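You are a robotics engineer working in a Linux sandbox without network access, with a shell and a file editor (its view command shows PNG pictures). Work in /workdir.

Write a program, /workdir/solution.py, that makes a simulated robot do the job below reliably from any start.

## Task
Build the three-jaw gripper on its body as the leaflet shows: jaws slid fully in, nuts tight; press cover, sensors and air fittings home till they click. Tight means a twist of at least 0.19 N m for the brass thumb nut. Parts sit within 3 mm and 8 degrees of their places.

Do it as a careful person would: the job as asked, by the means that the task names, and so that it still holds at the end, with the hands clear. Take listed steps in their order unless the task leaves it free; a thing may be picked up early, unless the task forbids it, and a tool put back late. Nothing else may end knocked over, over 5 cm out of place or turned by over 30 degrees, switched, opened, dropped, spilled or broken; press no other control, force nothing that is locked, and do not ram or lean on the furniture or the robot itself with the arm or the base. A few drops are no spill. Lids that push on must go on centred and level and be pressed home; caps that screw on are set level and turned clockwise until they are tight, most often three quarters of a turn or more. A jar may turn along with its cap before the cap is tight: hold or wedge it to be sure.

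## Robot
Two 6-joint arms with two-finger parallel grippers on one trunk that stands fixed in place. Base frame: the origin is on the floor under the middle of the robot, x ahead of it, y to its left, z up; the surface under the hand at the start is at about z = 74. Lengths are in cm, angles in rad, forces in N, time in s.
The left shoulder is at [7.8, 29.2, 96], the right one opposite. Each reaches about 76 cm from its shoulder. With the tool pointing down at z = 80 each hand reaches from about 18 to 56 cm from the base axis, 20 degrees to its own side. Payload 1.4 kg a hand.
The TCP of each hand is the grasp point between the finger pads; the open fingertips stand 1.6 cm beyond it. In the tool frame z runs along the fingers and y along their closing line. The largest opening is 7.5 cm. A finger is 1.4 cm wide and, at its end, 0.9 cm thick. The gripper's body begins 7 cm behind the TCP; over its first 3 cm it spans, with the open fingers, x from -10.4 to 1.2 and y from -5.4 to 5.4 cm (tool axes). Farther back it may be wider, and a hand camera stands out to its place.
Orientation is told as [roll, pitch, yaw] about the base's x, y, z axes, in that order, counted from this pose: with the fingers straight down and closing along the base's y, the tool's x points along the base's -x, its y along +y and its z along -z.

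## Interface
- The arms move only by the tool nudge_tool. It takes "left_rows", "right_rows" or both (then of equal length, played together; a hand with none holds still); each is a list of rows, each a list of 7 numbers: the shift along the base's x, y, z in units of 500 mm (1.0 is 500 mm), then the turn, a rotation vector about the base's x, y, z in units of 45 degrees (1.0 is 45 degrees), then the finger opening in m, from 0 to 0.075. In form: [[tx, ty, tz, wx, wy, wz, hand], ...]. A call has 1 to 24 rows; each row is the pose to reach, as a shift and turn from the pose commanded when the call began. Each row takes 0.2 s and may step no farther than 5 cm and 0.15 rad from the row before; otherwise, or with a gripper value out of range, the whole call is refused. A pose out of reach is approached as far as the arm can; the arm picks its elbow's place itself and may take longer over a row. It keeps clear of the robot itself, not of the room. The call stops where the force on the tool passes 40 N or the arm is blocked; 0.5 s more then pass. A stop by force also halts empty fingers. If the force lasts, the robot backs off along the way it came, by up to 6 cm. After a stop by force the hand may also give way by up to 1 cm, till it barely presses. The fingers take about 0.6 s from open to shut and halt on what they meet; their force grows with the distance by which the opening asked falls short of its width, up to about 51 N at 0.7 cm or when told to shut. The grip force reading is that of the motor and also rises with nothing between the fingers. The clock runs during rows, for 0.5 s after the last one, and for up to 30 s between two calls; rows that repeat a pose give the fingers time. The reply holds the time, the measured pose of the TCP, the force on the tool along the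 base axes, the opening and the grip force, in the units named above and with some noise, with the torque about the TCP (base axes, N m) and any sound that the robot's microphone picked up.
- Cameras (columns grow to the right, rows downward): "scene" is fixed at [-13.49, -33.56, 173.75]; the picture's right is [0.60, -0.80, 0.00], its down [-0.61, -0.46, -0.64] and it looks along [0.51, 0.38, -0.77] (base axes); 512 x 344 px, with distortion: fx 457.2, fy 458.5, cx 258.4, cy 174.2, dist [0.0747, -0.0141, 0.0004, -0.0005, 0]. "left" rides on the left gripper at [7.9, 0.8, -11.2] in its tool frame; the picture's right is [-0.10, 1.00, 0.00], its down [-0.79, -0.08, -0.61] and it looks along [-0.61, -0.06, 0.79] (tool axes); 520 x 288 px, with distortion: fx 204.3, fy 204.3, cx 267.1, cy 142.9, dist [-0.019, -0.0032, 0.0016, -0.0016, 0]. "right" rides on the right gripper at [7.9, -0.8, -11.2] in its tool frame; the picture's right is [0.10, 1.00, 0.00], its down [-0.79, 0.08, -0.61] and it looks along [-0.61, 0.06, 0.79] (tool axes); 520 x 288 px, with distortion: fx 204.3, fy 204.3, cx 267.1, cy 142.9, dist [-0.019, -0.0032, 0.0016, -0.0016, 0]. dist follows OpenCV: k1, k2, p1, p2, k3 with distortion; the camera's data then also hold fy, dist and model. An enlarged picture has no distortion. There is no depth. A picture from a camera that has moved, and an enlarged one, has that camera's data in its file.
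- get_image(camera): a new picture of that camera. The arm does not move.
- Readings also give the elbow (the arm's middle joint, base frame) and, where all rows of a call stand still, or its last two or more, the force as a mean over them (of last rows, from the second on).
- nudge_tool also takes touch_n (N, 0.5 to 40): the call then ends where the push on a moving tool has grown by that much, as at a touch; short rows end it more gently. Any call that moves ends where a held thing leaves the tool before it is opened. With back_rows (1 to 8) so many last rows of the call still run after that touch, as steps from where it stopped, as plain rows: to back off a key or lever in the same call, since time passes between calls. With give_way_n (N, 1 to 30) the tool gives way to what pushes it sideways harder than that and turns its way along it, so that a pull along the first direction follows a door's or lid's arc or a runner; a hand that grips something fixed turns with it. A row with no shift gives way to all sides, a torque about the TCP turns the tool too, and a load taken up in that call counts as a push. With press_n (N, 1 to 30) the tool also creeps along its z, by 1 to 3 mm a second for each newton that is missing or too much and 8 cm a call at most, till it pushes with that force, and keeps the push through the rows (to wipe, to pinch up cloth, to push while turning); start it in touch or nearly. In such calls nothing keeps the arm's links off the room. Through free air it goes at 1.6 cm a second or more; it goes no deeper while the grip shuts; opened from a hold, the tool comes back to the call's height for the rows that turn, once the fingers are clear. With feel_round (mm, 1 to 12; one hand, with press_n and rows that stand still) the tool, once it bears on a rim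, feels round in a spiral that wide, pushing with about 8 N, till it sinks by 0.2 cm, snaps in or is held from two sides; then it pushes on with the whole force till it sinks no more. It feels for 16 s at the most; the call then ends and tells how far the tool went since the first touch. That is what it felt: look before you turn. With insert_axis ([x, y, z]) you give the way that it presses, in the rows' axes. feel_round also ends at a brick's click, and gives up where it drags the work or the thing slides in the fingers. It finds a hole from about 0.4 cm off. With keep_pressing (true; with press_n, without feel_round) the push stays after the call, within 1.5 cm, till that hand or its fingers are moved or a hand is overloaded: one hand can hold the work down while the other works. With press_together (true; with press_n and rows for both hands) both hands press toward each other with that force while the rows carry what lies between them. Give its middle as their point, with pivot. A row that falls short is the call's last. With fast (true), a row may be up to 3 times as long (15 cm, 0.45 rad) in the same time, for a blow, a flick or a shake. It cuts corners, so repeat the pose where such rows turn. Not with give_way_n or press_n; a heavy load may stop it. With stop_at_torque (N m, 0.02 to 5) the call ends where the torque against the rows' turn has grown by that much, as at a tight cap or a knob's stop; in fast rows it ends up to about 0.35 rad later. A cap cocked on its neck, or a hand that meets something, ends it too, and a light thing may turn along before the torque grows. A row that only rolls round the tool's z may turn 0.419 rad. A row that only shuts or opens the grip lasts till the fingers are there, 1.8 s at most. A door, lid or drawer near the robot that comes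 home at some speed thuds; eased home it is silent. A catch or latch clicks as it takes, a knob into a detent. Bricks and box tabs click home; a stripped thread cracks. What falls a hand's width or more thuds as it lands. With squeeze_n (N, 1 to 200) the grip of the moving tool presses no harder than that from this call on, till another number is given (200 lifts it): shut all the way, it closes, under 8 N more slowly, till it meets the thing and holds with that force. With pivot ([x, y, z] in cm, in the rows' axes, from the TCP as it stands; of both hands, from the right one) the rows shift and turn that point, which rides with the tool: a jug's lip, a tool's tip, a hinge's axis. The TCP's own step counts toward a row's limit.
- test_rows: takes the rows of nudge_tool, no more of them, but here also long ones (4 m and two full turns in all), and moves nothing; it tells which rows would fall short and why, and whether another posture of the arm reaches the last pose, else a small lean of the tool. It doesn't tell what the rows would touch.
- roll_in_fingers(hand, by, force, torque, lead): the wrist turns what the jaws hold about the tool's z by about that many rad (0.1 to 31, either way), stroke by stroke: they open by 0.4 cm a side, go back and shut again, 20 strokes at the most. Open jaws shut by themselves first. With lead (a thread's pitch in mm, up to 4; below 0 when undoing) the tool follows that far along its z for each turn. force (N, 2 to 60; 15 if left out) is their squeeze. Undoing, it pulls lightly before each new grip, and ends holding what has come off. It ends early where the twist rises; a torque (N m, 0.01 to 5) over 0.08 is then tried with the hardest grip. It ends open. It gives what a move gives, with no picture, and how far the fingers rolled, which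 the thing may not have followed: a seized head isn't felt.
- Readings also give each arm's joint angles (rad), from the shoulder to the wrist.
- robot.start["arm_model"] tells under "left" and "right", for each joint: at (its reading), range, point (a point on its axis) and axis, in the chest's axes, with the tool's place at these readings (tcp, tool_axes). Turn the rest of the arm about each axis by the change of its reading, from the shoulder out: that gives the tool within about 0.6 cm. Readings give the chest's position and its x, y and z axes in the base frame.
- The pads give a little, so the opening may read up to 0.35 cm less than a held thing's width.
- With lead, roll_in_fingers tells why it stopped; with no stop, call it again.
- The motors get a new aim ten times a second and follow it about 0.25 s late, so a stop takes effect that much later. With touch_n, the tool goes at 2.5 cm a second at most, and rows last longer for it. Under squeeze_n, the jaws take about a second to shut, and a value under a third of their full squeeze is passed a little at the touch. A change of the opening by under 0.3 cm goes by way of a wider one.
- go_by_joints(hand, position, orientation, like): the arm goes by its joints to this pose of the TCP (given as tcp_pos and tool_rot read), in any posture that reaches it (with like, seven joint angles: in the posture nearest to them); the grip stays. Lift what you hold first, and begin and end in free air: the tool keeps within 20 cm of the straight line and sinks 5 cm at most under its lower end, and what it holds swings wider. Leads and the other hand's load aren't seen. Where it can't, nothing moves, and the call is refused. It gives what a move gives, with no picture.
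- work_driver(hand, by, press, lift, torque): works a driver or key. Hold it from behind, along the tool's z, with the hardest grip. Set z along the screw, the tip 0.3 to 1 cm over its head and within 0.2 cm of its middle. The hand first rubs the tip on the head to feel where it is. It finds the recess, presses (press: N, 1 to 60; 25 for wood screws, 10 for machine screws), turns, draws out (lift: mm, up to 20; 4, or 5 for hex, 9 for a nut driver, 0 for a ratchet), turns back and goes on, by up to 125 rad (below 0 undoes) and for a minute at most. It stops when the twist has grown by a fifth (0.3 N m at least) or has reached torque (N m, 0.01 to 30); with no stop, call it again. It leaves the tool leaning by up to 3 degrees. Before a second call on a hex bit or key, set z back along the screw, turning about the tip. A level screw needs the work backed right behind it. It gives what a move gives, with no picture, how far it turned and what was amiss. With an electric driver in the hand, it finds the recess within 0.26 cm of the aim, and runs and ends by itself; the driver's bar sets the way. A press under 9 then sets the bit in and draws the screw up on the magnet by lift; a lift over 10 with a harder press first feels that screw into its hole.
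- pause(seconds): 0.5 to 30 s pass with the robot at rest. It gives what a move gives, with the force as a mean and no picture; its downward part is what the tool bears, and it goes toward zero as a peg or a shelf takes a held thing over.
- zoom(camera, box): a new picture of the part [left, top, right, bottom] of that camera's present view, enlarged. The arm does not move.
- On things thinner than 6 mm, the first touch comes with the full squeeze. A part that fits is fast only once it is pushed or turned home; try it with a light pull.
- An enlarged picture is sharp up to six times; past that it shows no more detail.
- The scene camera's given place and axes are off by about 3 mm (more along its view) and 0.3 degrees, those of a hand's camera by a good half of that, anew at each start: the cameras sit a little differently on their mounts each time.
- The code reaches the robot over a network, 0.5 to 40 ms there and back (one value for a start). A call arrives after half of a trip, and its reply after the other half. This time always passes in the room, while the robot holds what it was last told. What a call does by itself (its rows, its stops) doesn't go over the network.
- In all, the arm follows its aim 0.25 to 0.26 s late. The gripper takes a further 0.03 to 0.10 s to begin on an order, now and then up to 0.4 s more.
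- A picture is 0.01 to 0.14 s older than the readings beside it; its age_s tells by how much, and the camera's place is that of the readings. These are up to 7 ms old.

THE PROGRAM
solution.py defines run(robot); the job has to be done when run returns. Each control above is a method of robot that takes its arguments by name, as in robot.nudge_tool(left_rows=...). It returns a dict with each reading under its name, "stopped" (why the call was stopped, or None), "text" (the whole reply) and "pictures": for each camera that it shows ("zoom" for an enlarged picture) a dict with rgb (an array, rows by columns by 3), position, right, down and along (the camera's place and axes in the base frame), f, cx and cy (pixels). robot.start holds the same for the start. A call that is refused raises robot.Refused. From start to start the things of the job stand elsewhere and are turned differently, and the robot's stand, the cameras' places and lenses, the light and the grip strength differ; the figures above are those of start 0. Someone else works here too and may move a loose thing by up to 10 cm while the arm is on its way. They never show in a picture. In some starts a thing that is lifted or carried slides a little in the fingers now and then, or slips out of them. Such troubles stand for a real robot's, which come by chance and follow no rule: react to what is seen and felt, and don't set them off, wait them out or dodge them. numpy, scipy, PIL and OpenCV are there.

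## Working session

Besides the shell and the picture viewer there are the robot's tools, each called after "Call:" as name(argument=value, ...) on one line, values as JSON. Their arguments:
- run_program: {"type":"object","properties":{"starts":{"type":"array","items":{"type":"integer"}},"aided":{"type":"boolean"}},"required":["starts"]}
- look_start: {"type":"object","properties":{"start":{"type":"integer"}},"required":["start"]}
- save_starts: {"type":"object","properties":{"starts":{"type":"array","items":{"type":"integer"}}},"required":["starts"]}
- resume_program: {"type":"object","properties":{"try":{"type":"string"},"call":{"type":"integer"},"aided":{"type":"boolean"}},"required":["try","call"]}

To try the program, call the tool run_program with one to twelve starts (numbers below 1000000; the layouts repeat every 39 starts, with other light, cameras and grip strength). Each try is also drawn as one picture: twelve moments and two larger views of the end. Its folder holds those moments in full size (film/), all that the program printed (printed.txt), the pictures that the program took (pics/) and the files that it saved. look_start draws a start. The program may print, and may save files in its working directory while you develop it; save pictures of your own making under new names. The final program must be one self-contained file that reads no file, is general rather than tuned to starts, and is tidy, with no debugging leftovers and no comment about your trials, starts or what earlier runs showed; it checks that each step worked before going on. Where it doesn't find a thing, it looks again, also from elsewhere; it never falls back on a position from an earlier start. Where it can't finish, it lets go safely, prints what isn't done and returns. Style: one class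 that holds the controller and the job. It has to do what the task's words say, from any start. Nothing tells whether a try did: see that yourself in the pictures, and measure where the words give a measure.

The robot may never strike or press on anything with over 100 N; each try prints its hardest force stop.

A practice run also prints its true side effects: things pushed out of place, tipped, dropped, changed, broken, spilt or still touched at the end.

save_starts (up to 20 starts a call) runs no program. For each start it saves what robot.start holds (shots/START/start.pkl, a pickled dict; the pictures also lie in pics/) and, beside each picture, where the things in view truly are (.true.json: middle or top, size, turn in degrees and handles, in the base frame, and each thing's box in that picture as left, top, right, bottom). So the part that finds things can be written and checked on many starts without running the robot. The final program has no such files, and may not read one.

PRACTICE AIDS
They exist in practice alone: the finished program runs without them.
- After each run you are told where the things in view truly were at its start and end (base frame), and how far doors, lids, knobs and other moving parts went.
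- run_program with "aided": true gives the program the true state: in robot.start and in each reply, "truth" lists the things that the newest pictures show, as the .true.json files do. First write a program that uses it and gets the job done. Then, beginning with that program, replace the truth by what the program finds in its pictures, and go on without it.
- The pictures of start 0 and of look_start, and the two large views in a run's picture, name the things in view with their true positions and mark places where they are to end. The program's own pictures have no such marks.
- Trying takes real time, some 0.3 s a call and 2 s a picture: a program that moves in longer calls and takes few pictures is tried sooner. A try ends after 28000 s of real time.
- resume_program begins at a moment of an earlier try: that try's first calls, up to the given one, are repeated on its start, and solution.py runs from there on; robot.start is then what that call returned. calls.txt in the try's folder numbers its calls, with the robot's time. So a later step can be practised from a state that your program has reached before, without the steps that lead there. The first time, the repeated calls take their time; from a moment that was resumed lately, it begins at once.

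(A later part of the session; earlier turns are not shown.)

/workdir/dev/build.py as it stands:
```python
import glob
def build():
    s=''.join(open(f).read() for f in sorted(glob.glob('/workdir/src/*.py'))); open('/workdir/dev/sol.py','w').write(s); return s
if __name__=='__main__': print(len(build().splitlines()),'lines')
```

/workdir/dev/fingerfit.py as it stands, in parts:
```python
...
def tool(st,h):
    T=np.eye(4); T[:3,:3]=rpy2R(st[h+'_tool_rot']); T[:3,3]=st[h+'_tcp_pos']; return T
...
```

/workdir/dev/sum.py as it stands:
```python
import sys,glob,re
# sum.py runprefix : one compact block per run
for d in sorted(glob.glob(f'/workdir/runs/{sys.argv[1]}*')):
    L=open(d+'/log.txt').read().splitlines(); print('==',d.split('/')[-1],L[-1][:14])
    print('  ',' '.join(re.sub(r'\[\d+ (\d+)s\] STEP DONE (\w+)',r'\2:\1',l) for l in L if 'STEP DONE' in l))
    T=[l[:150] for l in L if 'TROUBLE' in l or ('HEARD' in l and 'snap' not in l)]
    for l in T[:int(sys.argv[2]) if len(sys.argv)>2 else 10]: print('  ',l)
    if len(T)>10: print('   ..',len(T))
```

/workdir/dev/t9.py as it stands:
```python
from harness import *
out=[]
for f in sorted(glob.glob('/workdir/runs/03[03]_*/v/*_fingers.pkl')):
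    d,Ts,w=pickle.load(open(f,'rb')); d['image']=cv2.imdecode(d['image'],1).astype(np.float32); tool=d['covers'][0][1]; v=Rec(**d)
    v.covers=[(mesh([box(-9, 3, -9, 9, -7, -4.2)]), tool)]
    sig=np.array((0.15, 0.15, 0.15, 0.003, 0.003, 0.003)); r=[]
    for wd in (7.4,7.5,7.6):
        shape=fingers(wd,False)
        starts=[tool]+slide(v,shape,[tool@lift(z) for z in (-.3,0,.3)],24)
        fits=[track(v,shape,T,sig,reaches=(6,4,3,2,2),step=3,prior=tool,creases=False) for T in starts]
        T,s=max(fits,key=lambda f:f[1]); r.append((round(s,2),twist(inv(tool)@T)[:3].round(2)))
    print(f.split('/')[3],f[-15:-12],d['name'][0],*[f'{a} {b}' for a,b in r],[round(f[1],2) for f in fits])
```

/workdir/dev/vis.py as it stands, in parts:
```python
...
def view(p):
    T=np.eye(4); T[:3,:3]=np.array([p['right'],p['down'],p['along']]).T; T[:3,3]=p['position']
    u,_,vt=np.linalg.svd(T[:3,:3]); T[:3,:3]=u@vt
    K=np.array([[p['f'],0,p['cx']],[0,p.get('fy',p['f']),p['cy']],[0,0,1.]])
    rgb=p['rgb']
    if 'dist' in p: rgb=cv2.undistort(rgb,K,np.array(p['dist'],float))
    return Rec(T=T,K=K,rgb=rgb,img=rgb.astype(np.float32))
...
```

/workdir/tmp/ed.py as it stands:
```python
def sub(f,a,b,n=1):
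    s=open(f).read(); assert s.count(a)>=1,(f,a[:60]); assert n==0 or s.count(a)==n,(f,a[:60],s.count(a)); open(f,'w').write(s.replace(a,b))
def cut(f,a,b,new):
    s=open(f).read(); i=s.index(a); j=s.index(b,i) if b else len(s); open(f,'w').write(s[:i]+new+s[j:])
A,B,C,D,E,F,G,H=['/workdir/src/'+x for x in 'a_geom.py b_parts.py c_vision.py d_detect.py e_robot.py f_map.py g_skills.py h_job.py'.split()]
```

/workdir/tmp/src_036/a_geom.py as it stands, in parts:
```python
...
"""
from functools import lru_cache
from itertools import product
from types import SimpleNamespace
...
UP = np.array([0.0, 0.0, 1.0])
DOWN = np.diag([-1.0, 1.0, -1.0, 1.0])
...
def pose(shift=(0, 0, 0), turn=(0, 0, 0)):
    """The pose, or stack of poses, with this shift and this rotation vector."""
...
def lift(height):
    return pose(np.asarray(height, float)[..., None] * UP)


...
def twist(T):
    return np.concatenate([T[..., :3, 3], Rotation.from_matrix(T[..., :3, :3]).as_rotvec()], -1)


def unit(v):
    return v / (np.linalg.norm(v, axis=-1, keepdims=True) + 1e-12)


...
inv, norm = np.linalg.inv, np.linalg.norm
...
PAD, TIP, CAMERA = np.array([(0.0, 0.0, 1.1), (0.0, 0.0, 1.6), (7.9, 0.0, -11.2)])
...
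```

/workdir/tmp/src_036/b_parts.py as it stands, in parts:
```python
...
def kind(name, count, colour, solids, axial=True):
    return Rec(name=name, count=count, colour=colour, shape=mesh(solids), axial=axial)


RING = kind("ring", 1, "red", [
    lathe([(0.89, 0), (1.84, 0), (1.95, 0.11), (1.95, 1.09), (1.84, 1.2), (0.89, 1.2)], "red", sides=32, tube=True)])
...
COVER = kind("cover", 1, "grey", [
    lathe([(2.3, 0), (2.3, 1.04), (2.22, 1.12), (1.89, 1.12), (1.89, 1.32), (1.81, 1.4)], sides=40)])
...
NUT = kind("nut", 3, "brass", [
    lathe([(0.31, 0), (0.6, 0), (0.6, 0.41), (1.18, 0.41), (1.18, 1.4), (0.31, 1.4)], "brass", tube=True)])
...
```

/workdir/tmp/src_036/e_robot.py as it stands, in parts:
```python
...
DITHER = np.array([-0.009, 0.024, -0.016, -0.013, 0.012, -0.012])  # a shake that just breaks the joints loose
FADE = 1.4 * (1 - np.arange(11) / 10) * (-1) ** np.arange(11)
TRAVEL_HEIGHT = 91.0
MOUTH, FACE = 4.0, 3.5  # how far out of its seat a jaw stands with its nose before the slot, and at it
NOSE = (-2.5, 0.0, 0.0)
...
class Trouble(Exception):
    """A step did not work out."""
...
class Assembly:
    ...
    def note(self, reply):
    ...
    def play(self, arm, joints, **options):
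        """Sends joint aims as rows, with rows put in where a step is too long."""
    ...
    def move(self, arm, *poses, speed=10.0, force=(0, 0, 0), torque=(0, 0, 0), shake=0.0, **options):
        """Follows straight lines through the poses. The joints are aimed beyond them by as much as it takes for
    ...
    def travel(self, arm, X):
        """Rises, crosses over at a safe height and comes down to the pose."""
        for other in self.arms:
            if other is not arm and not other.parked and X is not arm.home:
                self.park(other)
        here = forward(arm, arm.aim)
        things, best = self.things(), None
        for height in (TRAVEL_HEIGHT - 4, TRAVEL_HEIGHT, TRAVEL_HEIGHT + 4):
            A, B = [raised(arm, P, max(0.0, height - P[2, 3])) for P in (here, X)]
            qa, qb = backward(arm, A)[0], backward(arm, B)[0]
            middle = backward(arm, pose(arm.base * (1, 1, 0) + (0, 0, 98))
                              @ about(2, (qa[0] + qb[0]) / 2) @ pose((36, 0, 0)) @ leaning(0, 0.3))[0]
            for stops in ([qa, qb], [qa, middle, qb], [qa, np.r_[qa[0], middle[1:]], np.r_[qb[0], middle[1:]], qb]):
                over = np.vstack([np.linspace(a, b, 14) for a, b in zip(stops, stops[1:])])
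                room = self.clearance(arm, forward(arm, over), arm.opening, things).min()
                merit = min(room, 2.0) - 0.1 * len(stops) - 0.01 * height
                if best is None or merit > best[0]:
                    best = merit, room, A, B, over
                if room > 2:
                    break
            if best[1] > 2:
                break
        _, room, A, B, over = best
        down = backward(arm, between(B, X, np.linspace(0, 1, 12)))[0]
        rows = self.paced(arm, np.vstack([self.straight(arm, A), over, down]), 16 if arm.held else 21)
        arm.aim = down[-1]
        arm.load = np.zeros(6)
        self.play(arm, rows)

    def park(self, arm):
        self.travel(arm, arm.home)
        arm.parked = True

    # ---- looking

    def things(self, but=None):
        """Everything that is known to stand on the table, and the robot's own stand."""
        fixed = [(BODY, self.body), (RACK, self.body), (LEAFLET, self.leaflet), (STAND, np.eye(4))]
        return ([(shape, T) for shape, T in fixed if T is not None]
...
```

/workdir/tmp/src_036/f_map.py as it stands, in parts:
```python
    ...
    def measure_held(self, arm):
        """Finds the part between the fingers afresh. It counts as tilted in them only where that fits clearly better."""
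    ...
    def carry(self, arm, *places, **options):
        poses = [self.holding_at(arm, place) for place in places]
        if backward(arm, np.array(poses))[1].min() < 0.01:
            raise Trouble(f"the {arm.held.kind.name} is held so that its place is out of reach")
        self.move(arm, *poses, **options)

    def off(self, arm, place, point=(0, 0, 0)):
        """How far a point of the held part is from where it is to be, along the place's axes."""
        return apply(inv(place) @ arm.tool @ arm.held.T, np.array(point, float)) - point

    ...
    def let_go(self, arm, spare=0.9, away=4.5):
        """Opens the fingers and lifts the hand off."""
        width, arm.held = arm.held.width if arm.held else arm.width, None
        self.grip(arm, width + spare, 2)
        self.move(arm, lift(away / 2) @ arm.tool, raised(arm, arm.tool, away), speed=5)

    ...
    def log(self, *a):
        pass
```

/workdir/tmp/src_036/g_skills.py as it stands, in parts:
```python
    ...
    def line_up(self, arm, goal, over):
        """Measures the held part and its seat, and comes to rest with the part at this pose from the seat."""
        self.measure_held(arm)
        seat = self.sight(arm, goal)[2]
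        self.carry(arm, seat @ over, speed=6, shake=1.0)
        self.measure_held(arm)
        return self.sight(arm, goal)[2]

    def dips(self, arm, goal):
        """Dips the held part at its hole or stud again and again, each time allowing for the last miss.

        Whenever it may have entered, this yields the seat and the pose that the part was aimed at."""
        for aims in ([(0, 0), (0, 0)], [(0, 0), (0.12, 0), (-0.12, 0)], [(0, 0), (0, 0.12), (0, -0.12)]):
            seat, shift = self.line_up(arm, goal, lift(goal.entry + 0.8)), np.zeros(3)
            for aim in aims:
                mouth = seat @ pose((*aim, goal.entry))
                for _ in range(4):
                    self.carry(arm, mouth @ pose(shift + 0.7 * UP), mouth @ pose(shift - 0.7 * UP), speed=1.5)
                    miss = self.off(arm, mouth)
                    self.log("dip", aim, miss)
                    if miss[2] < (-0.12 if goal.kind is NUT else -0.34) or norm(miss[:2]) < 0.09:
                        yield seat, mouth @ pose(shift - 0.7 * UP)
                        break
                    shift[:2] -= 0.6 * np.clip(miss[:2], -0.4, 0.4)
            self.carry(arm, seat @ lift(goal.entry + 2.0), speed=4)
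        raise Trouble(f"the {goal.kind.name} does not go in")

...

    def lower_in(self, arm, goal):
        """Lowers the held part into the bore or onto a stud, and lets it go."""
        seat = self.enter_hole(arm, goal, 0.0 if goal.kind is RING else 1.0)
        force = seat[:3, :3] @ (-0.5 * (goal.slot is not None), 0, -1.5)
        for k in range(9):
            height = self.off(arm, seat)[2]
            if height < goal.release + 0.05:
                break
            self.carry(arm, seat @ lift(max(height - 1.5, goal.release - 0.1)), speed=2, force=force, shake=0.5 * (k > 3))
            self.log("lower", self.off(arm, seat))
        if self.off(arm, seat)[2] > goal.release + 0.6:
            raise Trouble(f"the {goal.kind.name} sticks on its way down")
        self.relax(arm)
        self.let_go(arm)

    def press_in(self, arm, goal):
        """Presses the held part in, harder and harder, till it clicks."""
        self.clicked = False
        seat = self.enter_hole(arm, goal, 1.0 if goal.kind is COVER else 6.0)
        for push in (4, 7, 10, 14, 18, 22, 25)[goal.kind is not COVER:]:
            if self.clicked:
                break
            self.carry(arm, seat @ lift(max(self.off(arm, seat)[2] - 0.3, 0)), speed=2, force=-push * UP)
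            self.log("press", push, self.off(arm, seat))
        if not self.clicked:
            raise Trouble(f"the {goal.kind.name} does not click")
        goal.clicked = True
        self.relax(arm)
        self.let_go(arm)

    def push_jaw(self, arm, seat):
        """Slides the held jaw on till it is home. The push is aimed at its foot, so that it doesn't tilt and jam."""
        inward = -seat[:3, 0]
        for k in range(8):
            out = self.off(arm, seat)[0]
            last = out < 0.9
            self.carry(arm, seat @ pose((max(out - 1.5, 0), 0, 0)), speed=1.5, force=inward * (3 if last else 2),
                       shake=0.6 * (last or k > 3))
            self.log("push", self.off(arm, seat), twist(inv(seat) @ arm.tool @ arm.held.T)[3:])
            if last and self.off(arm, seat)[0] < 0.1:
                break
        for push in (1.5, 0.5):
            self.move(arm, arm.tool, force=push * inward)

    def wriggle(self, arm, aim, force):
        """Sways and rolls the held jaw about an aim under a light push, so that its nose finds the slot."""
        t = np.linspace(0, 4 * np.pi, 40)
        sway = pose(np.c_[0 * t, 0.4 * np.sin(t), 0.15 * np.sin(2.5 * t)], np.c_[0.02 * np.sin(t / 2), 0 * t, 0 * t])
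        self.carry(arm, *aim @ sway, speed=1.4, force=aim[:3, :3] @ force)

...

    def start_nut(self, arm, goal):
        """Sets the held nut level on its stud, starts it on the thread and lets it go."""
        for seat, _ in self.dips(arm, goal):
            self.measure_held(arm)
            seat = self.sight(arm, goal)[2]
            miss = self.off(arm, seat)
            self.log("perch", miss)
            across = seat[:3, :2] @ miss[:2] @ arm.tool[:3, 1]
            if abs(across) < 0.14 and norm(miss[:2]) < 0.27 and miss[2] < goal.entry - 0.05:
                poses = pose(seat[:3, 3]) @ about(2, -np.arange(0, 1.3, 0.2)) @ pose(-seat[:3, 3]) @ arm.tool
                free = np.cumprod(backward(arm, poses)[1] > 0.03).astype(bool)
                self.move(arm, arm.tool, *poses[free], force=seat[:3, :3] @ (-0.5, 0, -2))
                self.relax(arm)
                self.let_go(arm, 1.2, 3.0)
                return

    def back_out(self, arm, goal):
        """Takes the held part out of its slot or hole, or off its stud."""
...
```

```bash
cd /workdir; cat tmp/t9.py; python3 tmp/t9.py 036 | cut -c1-220 | tail -40; cat dev/offline.py; cat dev/case.py
```

```text
import glob,re,sys,numpy as np
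R={}
for r in sorted(glob.glob(f'/workdir/runs/{sys.argv[1]}_start*')):
    cur=None
    for l in open(r+'/log.txt'):
        m=re.search(r'gripped (\w+)',l)
        if m: cur=[r[-2:]]; R.setdefault(m[1],[]).append(cur)
        if cur is not None and (' dip ' in l or ' probe ' in l): cur.append(l.split(']',1)[1].strip())
for k,v in R.items():
    v=[c for c in v if len(c)>1]
    if v: print(k,[sum('dip' in x for x in c) for c in v])
for k,v in R.items():
    for c in v:
        if sum('probe' in x for x in c)>2: print(k,c[0],' '.join(re.sub(r'\s+',' ',x).replace('0.','.').replace('dip ','').replace('probe','P') for x in c[1:16]))
ring [1, 1, 2, 1, 1, 1, 1, 1, 1, 1, 1, 1]
piston [1, 4, 2, 1, 1, 1, 3, 3, 1, 1, 4]
cover [1, 1, 1, 2, 1, 1, 2, 1, 1, 1]
block [1, 1, 2, 1, 1, 1, 1, 21, 1, 15, 1, 4, 1, 1, 1, 2, 2, 1, 2, 3, 1, 1, 6, 1, 1, 5, 1]
sleeve [1, 1, 1, 2, 7, 1, 1, 3, 1, 1, 2, 1, 1, 3, 3, 1, 1, 1, 1, 2, 1, 1, 1, 2]
nut [1, 5, 2, 1, 1, 1, 1, 1, 1, 1, 2, 2, 1, 1, 1, 1, 1, 1, 1, 3, 1, 1, 1, 1]
fitting [1, 3, 1, 1, 1, 1, 1, 1, 3, 9, 1, 1, 1]
sensor [2, 12, 4, 2, 1, 1, 1, 1]
piston 46 (0, 0) [-.327 -.026 -.367] P [-.315 -.023 -.366] (0, 0) [-.204 -.08 -.406] P [-.204 -.07 -.416] (0, 0) [-.354 .077 -.374] P [-.31 .181 -.397] (.12, 0) [-.157 .167 -1.151] P [-.11 .051 -1.482]
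piston 66 (0, 0) [-.145 .1 -.467] P [-.071 -.025 -.526] (0, 0) [-.017 .081 -.488] P [-.067 .156 -.528] (0, 0) [-.092 .156 -.868] P [-.071 .195 -1.137]
block 55 (0, 0) [ .036 -.081 -.381] P [ .08 -.053 -.355] (0, 0) [ .128 -.061 -.339] (0, 0) [ .049 -.116 -.325] (0, 0) [ .178 .048 -.305] (0, 0) [-.147 .028 -.328] (0, 0) [ .087 -.017 -.342] P [ .159 .059 -.373] (.12, 0) 
block 55 (0, 0) [-.068 .048 -.185] P [-.047 .098 -.216] (0, 0) [-.091 .047 -.177] (0, 0) [-.027 .024 -.207] P [-.024 .037 -.207] (0, 0) [-.005 -.064 -.589] P [ .059 -.026 -.929]
block 66 (0, 0) [-.081 -.016 -.188] P [-.033 -.003 -.18 ] (0, 0) [-.08 -.021 -.199] P [-.044 .003 -.172] (0, 0) [-.064 -.035 -1.038] P [-.04 -.028 -1.158]
block 71 (0, 0) [ .026 .004 -.085] P [ .097 .091 -.106] (0, 0) [ .187 .088 -.118] (0, 0) [ .117 -.086 -.104] (0, 0) [ .011 .003 -.085] P [-.067 .062 -.164] (0, 0) [ .185 .08 -.104] (0, 0) [ .024 -.028 -.475] P [-.009 .09
block 74 (0, 0) [ .048 -.059 -.247] P [ .057 -.072 -.256] (0, 0) [ .067 -.072 -.266] (0, 0) [ .001 -.01 -.25 ] P [-.043 -.055 -.283] (0, 0) [-.033 .066 -.205] P [-.067 -.03 -.227] (.12, 0) [ .14 .034 -.588] P [ .119 -.12
sensor 52 (0, 0) [ .259 -.009 -.187] (0, 0) [-.01 -.061 -.177] P [-.034 -.012 -.259] (0, 0) [ .091 -.089 -.168] (0, 0) [ .008 .12 -.198] (0, 0) [-.193 -.054 -.176] (0, 0) [ .1 .007 -.216] (0, 0) [ .002 -.068 -.219] P [ .
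from bench import *
bodies=pickle.load(open('/workdir/tmp/bodies.pkl','rb'))
class Fake:
    Refused=Exception
    def __init__(s,n): s.start=start(n)
def world(n):
    s=Assembly(Fake(n)); b=np.array(bodies[n]); s.body=pose((*b[:2],TABLE),b[5]*UP); s.leaflet=pose((b[0]+21,b[1],TABLE))
    for th in truth(n):
        kind=[k for k in KINDS if k.name in th['name'].split()][0]
        rest=kind.rests[int(th['tilt']>20)]; T=about(2,np.radians(th['yaw']-90*(th['tilt']>20)))@rest
        c=np.array(th['centre']); T=pose((*(c-apply(T,kind.shape.middle))[:2],th['foot_top_z'][0]))@T
        s.loose.append(Rec(kind=kind,T=T))
    s.mark_field(); return s
def desc(p): return f"{p.arm.hand[0]}{p.cost:.1f}/{np.degrees(np.arcsin(-p.take[2,0])):.0f}"+('*' if p.goal.seat is None else '')
if __name__=='__main__':
  for n in map(int,sys.argv[1:]):
    s=world(n); t0=time.process_time(); steps=s.steps(); out=[f'{n}: body {s.body[0,3]:.0f},{s.body[1,3]:.0f} n={len(s.loose)}']
    for goals in steps:
        kind=goals[0].kind; o=[]
        for _ in range(4):
            part=next((p for p in s.loose if s.shut_in(p,steps)),None)
            if not part: break
            p=s.plan([part],s.spots(part.kind,part.kind.rests[:2],part)); o.append('ROOM-'+part.kind.name+(desc(p) if p else 'NONE'))
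            if p: part.T=p.goal.T
            else: break
        todo=list(goals)
        for _ in range(12):
            parts=[p for p in s.loose if p.kind is kind]
            if not todo: break
            if not parts:
                g=todo.pop(); s.built.append(Rec(kind=kind,T=s.body@g.seat,goal=g)); o.append('?'); continue
            p=s.plan(parts,todo)
            if p is None:
                o.append('NONE'+str(np.round(parts[0].T[:3,3]))); s.loose.remove(parts[0]); continue
            o.append(desc(p))
            if p.goal.seat is None: p.part.T=p.goal.T
            else:
                s.loose.remove(p.part); todo.remove(p.goal); s.built.append(Rec(kind=kind,T=s.body@p.goal.seat,goal=p.goal))
                if kind is NUT: o.append('('+'|'.join(str(len(s.stroke(a,s.built[-1]))) for a in s.arms)+')')
        out.append(kind.name[:3].upper()+' '+' '.join(o))
    print(' '.join(out),f'[{time.process_time()-t0:.0f}s]',flush=True)
from offline import *
K={k.name:k for k in KINDS}
def case(f,kind=None,built=True):
    view,Ts,w=loadview(glob.glob('/workdir/runs/'+f+'*.pkl')[0]); s=Assembly(Fake(0)); s.body,s.leaflet=w.body,w.leaflet
    s.built=[Rec(kind=K[n],T=T) for n,T in w.built] if built else []
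    s.field=cv2.convexHull(np.float32([(25,-35),(62,-35),(62,40),(25,40)]))
    s.loose=[Rec(kind=K[kind],T=Ts[0])] if kind else []
    return s,view
def why(s,part):
    kind=part.kind; grips=s.grips(kind); things=s.things(part)
    spins=about(2,np.arange(0,2*np.pi,np.pi/18) if kind.axial else np.zeros(1))
    poses=np.array(rise(part.T))[:,None,None]@spins[None,None]@grips.poses[None,:,None]
    level=(np.abs(poses[0,...,2,1])<.3)&(poses[0,...,2,2]<0); reach=np.array([backward(a,poses)[1].min(0) for a in s.arms])
    print('at',part.T[:3,3].round(2),'axis',part.T[:3,2].round(2),'level',level.sum(),'reach',[(level&(r>.08)).sum() for r in reach],'best reach',[r[level].max().round(2) for r in reach])
    out=[]
    for g,k in np.argwhere(level&(reach.max(0)>.08)):
        X=poses[0,g,k][None]; w=grips.widths[g]+1.2
        out.append((s.clearance(None,X,w,things,1.5)[0],s.clearance(None,X,w,[],1.5)[0],np.degrees(np.arcsin(-X[0,2,0])),X[0,2,1],reach[:,g,k].max()))
    print(np.round(sorted(out,reverse=True)[:5],2))
if __name__=='__main__':
    for f,k in zip(sys.argv[1::2],sys.argv[2::2]):
        s,v=case(f,k); why(s,s.loose[0])
```

```bash
cd /workdir; python3 dev/sum.py 036 6 | cut -c1-170
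```

```text
== 036_start44 [589 667s] v/2
   ring:127 piston:158 jaw:504
   [247 306s] TROUBLE the jaw does not enter its slot
   [393 519s] TROUBLE the cover is no longer where it was
   [408 530s] TROUBLE the cover is no longer where it was
   [423 542s] TROUBLE the cover is no longer where it was
   [438 553s] TROUBLE the cover is no longer where it was
   [453 564s] TROUBLE the cover is no longer where it was
   .. 14
== 036_start46 [1006 1282s] v
   ring:126 piston:174 jaw:313 cover:350 block:455 sleeve:566 nut:1035 fitting:1146
   [524 646s] TROUBLE the left hand does not get to its place
   [572 714s] TROUBLE the left hand does not get to its place
   [907 1196s] TROUBLE the sensor cannot be gripped as planned
   [912 1201s] TROUBLE no sensor is found that can be gripped
   [928 1217s] TROUBLE the sensor cannot be gripped as planned
   [932 1222s] TROUBLE no sensor is found that can be gripped
   .. 14
== 036_start49 [802 994s] pla
   ring:146 piston:179 jaw:578 cover:666
   [171 199s] TROUBLE the fingers did not close on the jaw
   [243 313s] TROUBLE the jaw does not enter its slot
   [319 426s] TROUBLE the jaw does not enter its slot
   [459 615s] TROUBLE the left arm was stopped: stopped in row 2 (left hand): the arm was blocked (hand on something outside); the commanded pose is now 
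   [541 726s] TROUBLE the block is held so that it cannot be put in
   [541 726s] TROUBLE in recovery the block is held so that it cannot be put in
   .. 16
== 036_start52 [1415 1903s] S
   ring:165 piston:199 jaw:440 cover:498 block:874 sleeve:1005 nut:1682 fitting:1758 sensor:1870 nut:1903
   [296 366s] TROUBLE the jaw is not recognised in the fingers
   [302 377s] TROUBLE in recovery the left arm was stopped: stopped in row 3 (left hand): the force on the tool passed its limit at 40 N (the readings ar
   [367 458s] TROUBLE the right arm was stopped: stopped in row 2 (right hand): the force on the tool passed its limit at 40 N (the readings are from aft
   [413 521s] TROUBLE the left hand does not get to its place
   [429 535s] TROUBLE the left arm was stopped: stopped in row 3 (left hand): the force on the tool passed its limit at 40 N (the readings are from after
   [501 617s] TROUBLE the block cannot be gripped as planned
== 036_start55 [1105 1455s] p
   ring:122 piston:152 jaw:460 cover:499 block:765 sleeve:866 nut:1256 fitting:1329
   [238 309s] TROUBLE the jaw does not enter its slot
   [466 626s] TROUBLE the block does not go in
   [992 1372s] TROUBLE no sensor is found that can be gripped
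   [1021 1392s] TROUBLE no sensor is found that can be gripped
   [1026 1395s] TROUBLE no sensor is found that can be gripped
   [1039 1404s] TROUBLE no sensor is found that can be gripped
   .. 14
== 036_start60 [941 1305s] ST
   ring:117 piston:155 jaw:540 cover:576 block:690 sleeve:791 nut:1159 fitting:1224 sensor:1297 nut:1305
   [266 362s] TROUBLE the jaw does not enter its slot
   [339 479s] TROUBLE the jaw does not enter its slot
== 036_start65 [1324 1767s] S
   ring:102 piston:142 jaw:713 cover:750 block:938 sleeve:1070 nut:1594 fitting:1689 sensor:1758 nut:1767
   [228 301s] TROUBLE the jaw does not enter its slot
   [300 417s] TROUBLE the jaw does not enter its slot
   [324 441s] TROUBLE the jaw is held so that it cannot be put in
   [392 536s] TROUBLE the jaw is no longer where it was
   [445 599s] TROUBLE the jaw is not recognised in the fingers
   [459 615s] TROUBLE the jaw cannot be gripped as planned
== 036_start66 [1376 1609s] v
   ring:124 piston:361 jaw:491 cover:529 block:678 sleeve:782 nut:1179 fitting:1253
   [122 142s] TROUBLE the piston is no longer where it was
   [140 161s] TROUBLE the piston is no longer where it was
   [158 181s] TROUBLE the piston is no longer where it was
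   [177 201s] TROUBLE the piston is no longer where it was
   [195 222s] TROUBLE the piston is no longer where it was
   [224 252s] TROUBLE the robot's stand is in the way to the piston
   .. 14
== 036_start71 [979 1250s] pl
   ring:167 piston:203 jaw:346 cover:380 block:514 sleeve:634 nut:1110
   [826 1144s] TROUBLE no fitting is found that can be gripped
   [859 1166s] TROUBLE no fitting is found that can be gripped
   [865 1170s] TROUBLE no fitting is found that can be gripped
   [873 1175s] TROUBLE no fitting is found that can be gripped
   [880 1179s] TROUBLE no fitting is found that can be gripped
   [887 1183s] TROUBLE no fitting is found that can be gripped
   .. 14
== 036_start74 [655 733s] pla
   ring:130 piston:164 jaw:292 cover:326 block:445 sleeve:544
   [500 598s] TROUBLE the nut is not in its place
   [569 678s] TROUBLE no nut is found that can be gripped
   [574 681s] TROUBLE no nut is found that can be gripped
   [584 684s] TROUBLE no nut is found that can be gripped
   [594 690s] TROUBLE no nut is found that can be gripped
   [598 696s] TROUBLE no nut is found that can be gripped
   .. 14
== 036_start75 [1161 1785s] v
   ring:136 piston:175
   [169 194s] TROUBLE the fingers did not close on the jaw
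   [310 412s] TROUBLE the jaw does not enter its slot
   [384 534s] TROUBLE the jaw does not enter its slot
   [457 653s] TROUBLE the jaw does not enter its slot
   [530 774s] TROUBLE the jaw does not enter its slot
   [603 894s] TROUBLE the jaw does not enter its slot
   .. 16
== 036_start77 [622 583s] pla
   ring:118
   [123 137s] TROUBLE the left arm was stopped: stopped in row 13 (left hand): the held thing left the tool; the commanded pose is now the measured one
   [149 155s] TROUBLE no piston is found that can be gripped
   [209 201s] TROUBLE no piston is found that can be gripped
   [265 256s] TROUBLE no piston is found that can be gripped
   [314 302s] TROUBLE no piston is found that can be gripped
   [320 307s] TROUBLE no piston is found that can be gripped
   .. 14
```

```bash
cd /workdir; grep -h -A6 ' perch ' runs/03[0-6]_start*/log.txt | grep -e perch -e 'done nut' | sed 's/\[[0-9]* [0-9]*s\]//; s/v\/[0-9]*_//' | awk '/perch/{printf "\n%s",$0; f=1; next} f{printf " ->%s",substr($0,10,40); f=0}' | tr -s ' ' | cut -c1-90 | head -70
```

```text
 perch [ 0.091 -0.012 0.667] -> 0.841 [ 0.035 -0.072 0.607 -0.004 -0.0
 perch [0.215 0.067 0.659]
 perch [0.064 0.027 0.641] -> 0.616 [0.069 0.055 0.452 0.039 0.013 0.
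 perch [-0.05 -0.105 0.618] -> 0.716 [ 0.016 -0.038 0.621 0.004 -0.0
 perch [ 0.067 -0.048 0.643] -> 0.805 [-0.039 -0.089 0.725 -0.035 0.0
 perch [-0.122 0.158 0.724]
 perch [-0.083 0.102 0.688]
 perch [ 0.138 -0.16 0.583]
 perch [-0.031 0.162 0.709]
 perch [0.055 0.002 0.647] -> 0.818 [ 0.033 -0.017 0.608 -0.017 -0.0
 perch [ 0.058 -0.02 0.579] -> 0.818 [-0.074 0.08 0.722 0.026 0.0
 perch [ 0.048 -0.029 0.674] -> 0.748 [-0.002 -0.11 0.638 -0.025 0. 
 perch [0.031 0.035 0.737] -> 0.686 [ 0.146 0.137 0.693 0.022 -0.0
 perch [-0.034 -0.021 0.662] -> 0.877 [ 0.019 -0.016 0.59 -0.002 -0.0
 perch [0.162 0.081 0.68 ]
 perch [ 0.056 -0.006 0.632] -> 0.873 [ 0.092 -0.028 0.611 -0.011 -0.0
 perch [0.032 0.011 0.632] -> 0.705 [-0.015 0.018 0.598 -0.011 -0.0
 perch [ 0.002 -0.014 0.617] -> 0.653 [ 0.024 -0.004 0.58 -0.004 0.0
 perch [0.043 0.008 0.646] -> 0.771 [-0.024 -0.033 0.567 -0.032 -0.0
 perch [0.005 0.023 0.589] -> 0.867 [ 0.071 -0.064 0.503 0.009 0.0
 perch [-0.047 0.071 0.642] -> 0.648 [ 0.01 0.01 0.499 0.005 -0.0
 perch [0.076 0.008 0.624] -> 0.774 [ 0.143 -0.028 0.473 -0.021 0.0
 perch [0.064 0.019 0.511] -> 0.92 [ 0.074 0.042 0.605 0.015 0.01
 perch [ 0.169 -0.059 0.714] -> 0.828 [ 0.044 -0.071 0.561 -0.005 -0.0
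 perch [-0.021 -0.006 0.547] -> 0.874 [-0.059 -0.062 0.516 -0.019 0.0
 perch [-0.13 0.091 0.707] -> 0.871 [ 0.041 -0.007 0.537 0.008 0.0
 perch [-0.051 0.055 0.679] -> 0.881 [ 0.059 0.04 0.586 0.019 -0.0
 perch [-0.187 0.06 0.507] -> 0.783 [-0.013 -0.029 0.563 -0.028 -0.0
 perch [0.102 0.01 0.608] -> 0.816 [-0.039 0.034 0.5 -0.001 0.0
 perch [-0.023 -0.02 0.601]
 perch [0.184 0.002 0.737] -> 0.72 [ 0.022 -0.127 0.734 -0.012 -0.01
 perch [-0.028 0.121 0.669] -> 0.695 [ 0.046 0.02 0.47 0.005 -0.0
 perch [-0.12 -0.006 0.687] -> 0.865 [ 0.017 -0.001 0.444 0.001 0.0
 perch [-0.009 0.039 0.597] -> 0.765 [ 0.164 0.026 0.716 0.015 -0.0
 perch [0.087 0.054 0.687] -> 0.722 [ 0.011 -0.035 0.607 -0.02 0.0
 perch [-0.103 0.004 0.666] -> 0.894 [-0.082 0.078 0.593 0.016 0.0
 perch [ 0.139 -0.032 0.601] -> 0.787 [ 0.047 -0.006 0.645 -0.021 -0.0
 perch [-0.03 0.111 0.639] -> 0.679 [-0.017 -0.02 0.564 0.007 0.0
 perch [-0.055 -0.028 0.591] -> 0.715 [ 0.002 0.049 0.603 -0.009 0.0
 perch [ 0.043 -0.063 0.631] -> 0.846 [-0.011 -0.075 0.641 -0.01 0.0
 perch [ 0.029 -0.015 0.597] -> 0.767 [ 0.094 -0.069 0.606 -0.012 0.0
 perch [-0.146 -0.025 0.665] -> 0.73 [-0.009 0.021 0.539 -0.02 0.01
 perch [ 0.033 -0.03 0.626] -> 0.842 [-0.031 -0.087 0.593 -0.024 0.0
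 perch [-0.03 0.072 0.639] -> 0.778 [ 0.096 0.051 0.591 0.01 -0.0
 perch [-0.016 -0.078 0.677] -> 0.885 [0.052 0.029 0.537 0.005 0.011 0.
 perch [ 0.201 -0.126 0.757] -> 0.225 [-0.02 -0.04 -0.026 0.002 0.0
 perch [ 0.112 -0.015 0.637] -> 0.894 [ 0.041 -0.033 0.51 -0.014 0.0
 perch [0.008 0.066 0.629] -> 0.807 [0.077 0.045 0.581 0.01 0.001 0.
```

```bash
cd /workdir/tmp; cat > p40.py <<'EOF'
from ed import *
# ---- dips
cut(G,'    def dips(self, arm, goal):','    def lower_in(self','''    def view_error(self, arm, seat, sunk):
        """A camera errs mostly along its view. Tells where to aim across the seat, if the held part seems to have
        sunk this far into what it stands on, and which way the view runs."""
        ray = seat[:3, :3].T @ arm.tool[:3, :3] @ unit(PAD - CAMERA)
        return 0.6 * np.clip(sunk + 0.08, -0.45, 0.3) * ray[:2] / min(ray[2], -0.5), unit(ray[:2])

    def dips(self, arm, goal):
        """Dips the held part at its hole or stud again and again, each time allowing for the last miss.

        Whenever it may have entered, this yields the seat and the pose that the part was aimed at."""
        for steps in ([(0, 0), (0, 0), (0.15, 0), (-0.15, 0)], [(0, 0), (0, 0.13), (0, -0.13), (0.28, 0)],
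                      [(0, 0), (0.14, 0.14), (0.14, -0.14), (-0.28, 0)]):
            seat, shift, sunk = self.line_up(arm, goal, lift(goal.entry + 0.8)), np.zeros(3), -0.08
            for along, across in steps:
                middle, (x, y) = self.view_error(arm, seat, sunk)
                mouth = seat @ pose((*(middle + (along * x - across * y, along * y + across * x)), goal.entry))
                for _ in range(3):
                    self.carry(arm, mouth @ pose(shift + 0.7 * UP), mouth @ pose(shift - 0.7 * UP), speed=1.5)
                    *miss, sunk = self.off(arm, mouth)
                    self.log("dip", (along, across), np.r_[middle, miss, sunk])
                    if sunk < (-0.12 if goal.kind is NUT else -0.34) or norm(miss) < 0.09:
                        yield seat, mouth @ pose(shift - 0.7 * UP)
                    if norm(miss) < 0.09:
                        break
                    shift[:2] -= 0.6 * np.clip(miss, -0.4, 0.4)
            self.carry(arm, seat @ lift(goal.entry + 2.0), speed=4)
        raise Trouble(f"the {goal.kind.name} does not go in")

    def enter_hole(self, arm, goal, push, depth):
        """Finds the hole or stud, so that the held part sinks this deep under this push. Returns the seat."""
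        for seat, aim in self.dips(arm, goal):
            self.carry(arm, aim @ lift(min(0.35 - depth, -0.15)), speed=1.5, force=-push * UP)
            self.log("probe", self.off(arm, seat @ lift(goal.entry)))
            if self.off(arm, seat)[2] < goal.entry - depth:
                return seat

''')
sub(G,'self.enter_hole(arm, goal, 0.0 if goal.kind is RING else 1.0)','self.enter_hole(arm, goal, *((0.0, 0.36) if goal.kind is RING else (1.0, 0.7)))')
sub(G,'self.enter_hole(arm, goal, 1.0 if goal.kind is COVER else 6.0)','self.enter_hole(arm, goal, *((1.0, 0.55) if goal.kind is COVER else (6.0, 0.68)))')
cut(G,'    def wriggle(self','    def start_nut(self','''    def shove(self, arm, seat, force, face, shake=0.6):
        """Pushes the held jaw from where it is. Tells whether its nose has passed the body's face."""
        self.carry(arm, seat @ pose(self.off(arm, seat) - (0.1, 0, 0)), speed=1.5, force=seat[:3, :3] @ force, shake=shake)
        self.log("shove", force, self.off(arm, seat, NOSE), twist(inv(seat) @ arm.tool @ arm.held.T)[3:])
        return self.off(arm, seat, NOSE)[0] < face - 0.45

    def find_slot(self, arm, seat, asides):
        """Feels with the held jaw's nose for the body's face, down it for the ledge, and along that for the slot.
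        Tells whether the nose is in."""
        self.carry(arm, seat @ pose((MOUTH, 0, 0.45)), seat @ pose((FACE - 0.6, 0, 0.45)), speed=1.5)
        face = max(self.off(arm, seat, NOSE)[0], FACE - 0.4)
        self.carry(arm, seat @ pose((face - 0.3, 0, -0.5)), speed=1.5, force=seat[:3, :3] @ (-0.5, 0, -1.5))
        _, _, ledge = self.off(arm, seat, NOSE)
        middle, shift, tried = self.view_error(arm, seat, ledge)[0][1], 0.0, []
        self.log("land", face, self.off(arm, seat, NOSE), middle)
        if not -0.75 < ledge < 0.6:
            return False
        for aside in middle + np.array(asides):
            if any(abs(aside - y) < 0.1 for y in tried):
                continue
            for _ in range(3):
                out, y, _ = self.off(arm, seat, NOSE)
                if abs(y - aside) < 0.09 or out < face - 0.3:
                    break
                spot = seat @ pose((face + 0.3, aside + shift, ledge))
                self.carry(arm, spot @ lift(0.6), spot @ pose((-0.3, 0, 0.3)), spot @ pose((-0.6, 0, -0.4)), speed=1.5)
                shift -= 0.6 * np.clip(self.off(arm, seat, NOSE)[1] - aside, -0.4, 0.4)
                self.log("hop", aside, self.off(arm, seat, NOSE))
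            if self.shove(arm, seat, (-4, 0, -2.5), face):
                return True
            tried.append(self.off(arm, seat, NOSE)[1])
        return any(self.shove(arm, seat, (-3, side, -3), face, 0.8) for side in (2, -2, 3, -3, 4.5, -4.5))

    def slide_in(self, arm, goal):
        """Sets the held jaw's nose in its slot and slides the jaw home."""
        for asides in ((0, 0.22, -0.22), (0, 0.2, -0.2, 0.42, -0.42), (0.1, -0.1, 0.32, -0.32, 0.55, -0.55)):
            seat = self.line_up(arm, goal, pose((MOUTH + 0.2, 0, 0.7)))
            if self.find_slot(arm, seat, asides):
                self.measure_held(arm)
                if self.off(arm, seat, NOSE)[0] < FACE - 0.3 and self.push_jaw(arm, seat) < 1.5:
                    self.let_go(arm, 1.0)
                    return
            self.back_out(arm, goal)
        raise Trouble("the jaw does not enter its slot")

''')
sub(G,'''"""Slides the held jaw on till it is home. The push is aimed at its foot, so that it doesn't tilt and jam."""''','''"""Slides the held jaw on till it is home. The push is aimed at its foot, so that it doesn't tilt and jam.
        Returns how far out it then seems."""''')
sub(G,'''            self.move(arm, arm.tool, force=push * inward)

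    def shove''','''            self.move(arm, arm.tool, force=push * inward)
        return self.off(arm, seat)[0]

    def shove''')
sub(G,'norm(miss[:2]) < 0.27 and miss[2] < goal.entry - 0.05','norm(miss[:2]) < min(0.2, goal.entry + 0.03 - miss[2])')
# ---- resync
sub(E,'''        arm.load = np.zeros(6)
        self.play(arm, rows)

''','''        arm.load = np.zeros(6)
        self.play(arm, rows)
        self.restate(arm)

    def restate(self, arm):
        """Gives the commanded pose in full, since rows tell only changes and their small errors add up."""
        turn = Rotation.from_matrix((arm.command @ DOWN)[:3, :3]).as_euler("xyz")
        with suppress(self.robot.Refused):
            self.note(self.robot.go_by_joints(hand=arm.hand, position=arm.command[:3, 3].tolist(),
                                              orientation=turn.tolist(), like=list(self.reply[arm.hand + "_joint angles"])))

''')
sub(A,'from functools import lru_cache\n','from contextlib import suppress\nfrom functools import lru_cache\n')
sub(E,'FADE = 1.4 * (1','FADE = -1.4 * (1')
EOF
python3 p40.py; cd ..; python3 dev/build.py; grep -n "sync" runs/037_start44/log.txt | head -20; grep -n -B12 -A3 'TROUBLE the jaw is not recog' runs/036_start52/log.txt | cut -c1-190
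```

```text
1918 lines
2:[2 3s] sync left [-0.351 -0.297  0.093] [-0.241 -0.297  0.103] 0.8 7.52
3:[4 6s] sync right [-0.304  0.07  -0.478] [-0.224  0.07  -0.448] 0.7 7.47
7:[8 12s] sync left [-0.015  0.092 -0.539] [-0.015  0.082 -0.529] 0.7 7.52
11:[12 17s] sync left [-0.17  -0.213  0.444] [-0.14  -0.153  0.434] 0.7 7.52
15:[16 22s] sync left [ 0.012  0.112 -0.791] [-0.008  0.132 -0.681] 0.7 7.52
18:[19 26s] sync left [-0.203 -0.076 -0.391] [-0.173 -0.076 -0.401] 0.8 7.52
21:[22 29s] sync left [0.018 0.123 0.485] [0.038 0.003 0.405] 0.8 7.52
25:[26 34s] sync left [0.295 0.453 0.034] [-0.025  0.163 -0.196] 0.8 7.52
26:[28 38s] sync right [ 0.174 -0.03  -0.098] [ 0.124 -0.06  -0.138] 0.7 7.47
28:[31 41s] sync right [-0.211  0.134  0.664] [-0.201  0.074  0.574] 0.7 7.47
33:[36 47s] sync right [ 0.039 -0.218 -0.442] [ 0.039 -0.208 -0.452] 0.8 7.47
36:[39 51s] sync right [-0.245  0.074 -0.444] [-0.235  0.064 -0.464] 0.7 7.47
39:[42 54s] sync right [ 0.059 -0.     0.78 ] [0.099 0.02  0.66 ] 0.8 7.47
42:[45 57s] sync right [ 0.261  0.094 -0.37 ] [ 0.201  0.004 -0.42 ] 0.7 7.47
46:[49 61s] sync right [-0.448  0.033 -0.616] [-0.308 -0.057 -0.606] 0.8 7.47
54:[58 66s] sync right [-0.414 -0.129  0.21 ] [-0.364  0.021  0.22 ] 0.8 7.47
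64:[69 74s] sync right [ 0.497  0.018 -0.188] [ 0.387  0.028 -0.178] 0.7 7.47
69:[75 79s] sync right [-0.054 -0.258  0.217] [-0.024 -0.148  0.247] 0.8 7.47
72:[79 83s] sync right [ 0.647 -0.273 -0.312] [ 0.367 -0.053 -0.232] 0.7 7.47
77:[85 87s] sync right [-0.283  0.267  0.721] [0.027 0.307 0.771] 0.7 7.47
197-[278 352s] v/136_scan 15
198-[279 352s] v/137_inspect []
199-[281 354s] v/138_scan 14
200-[282 354s] v/139_inspect []
201-[284 355s] v/140_scan 14
202-[285 355s] v/141_inspect [('jaw', 0, 0.65)]
203-[289 359s] v/142_between 0.792 [-0.206  0.074 -0.388] [ 0.    -0.    -0.002]
204-[291 363s] reach [ 0.162  0.004 -0.114]
205-[292 363s] v/143_between 0.67 [-0.068 -0.147  0.085] [ 0.    -0.002 -0.013]
206-[293 365s] gripped jaw left 0.41 0.6 pitch 41.717
207-[295 366s] v/144_held 0.562 0.562 [ 0.09  -2.025  1.204 -0.001 -0.129  0.1  ] [-0.87  -2.025 -0.005]
208-[296 366s] v/145_held 0.635 0.635 [ 0.296 -1.542  0.176 -0.084  0.317 -0.285] [-0.338 -1.542  0.898]
209:[296 366s] TROUBLE the jaw is not recognised in the fingers
210-[296 366s] bring 0.255 [44.   36.64 74.  ]
211-[299 370s] v/146_inspect []
212-[300 370s] v/147_inspect []
```

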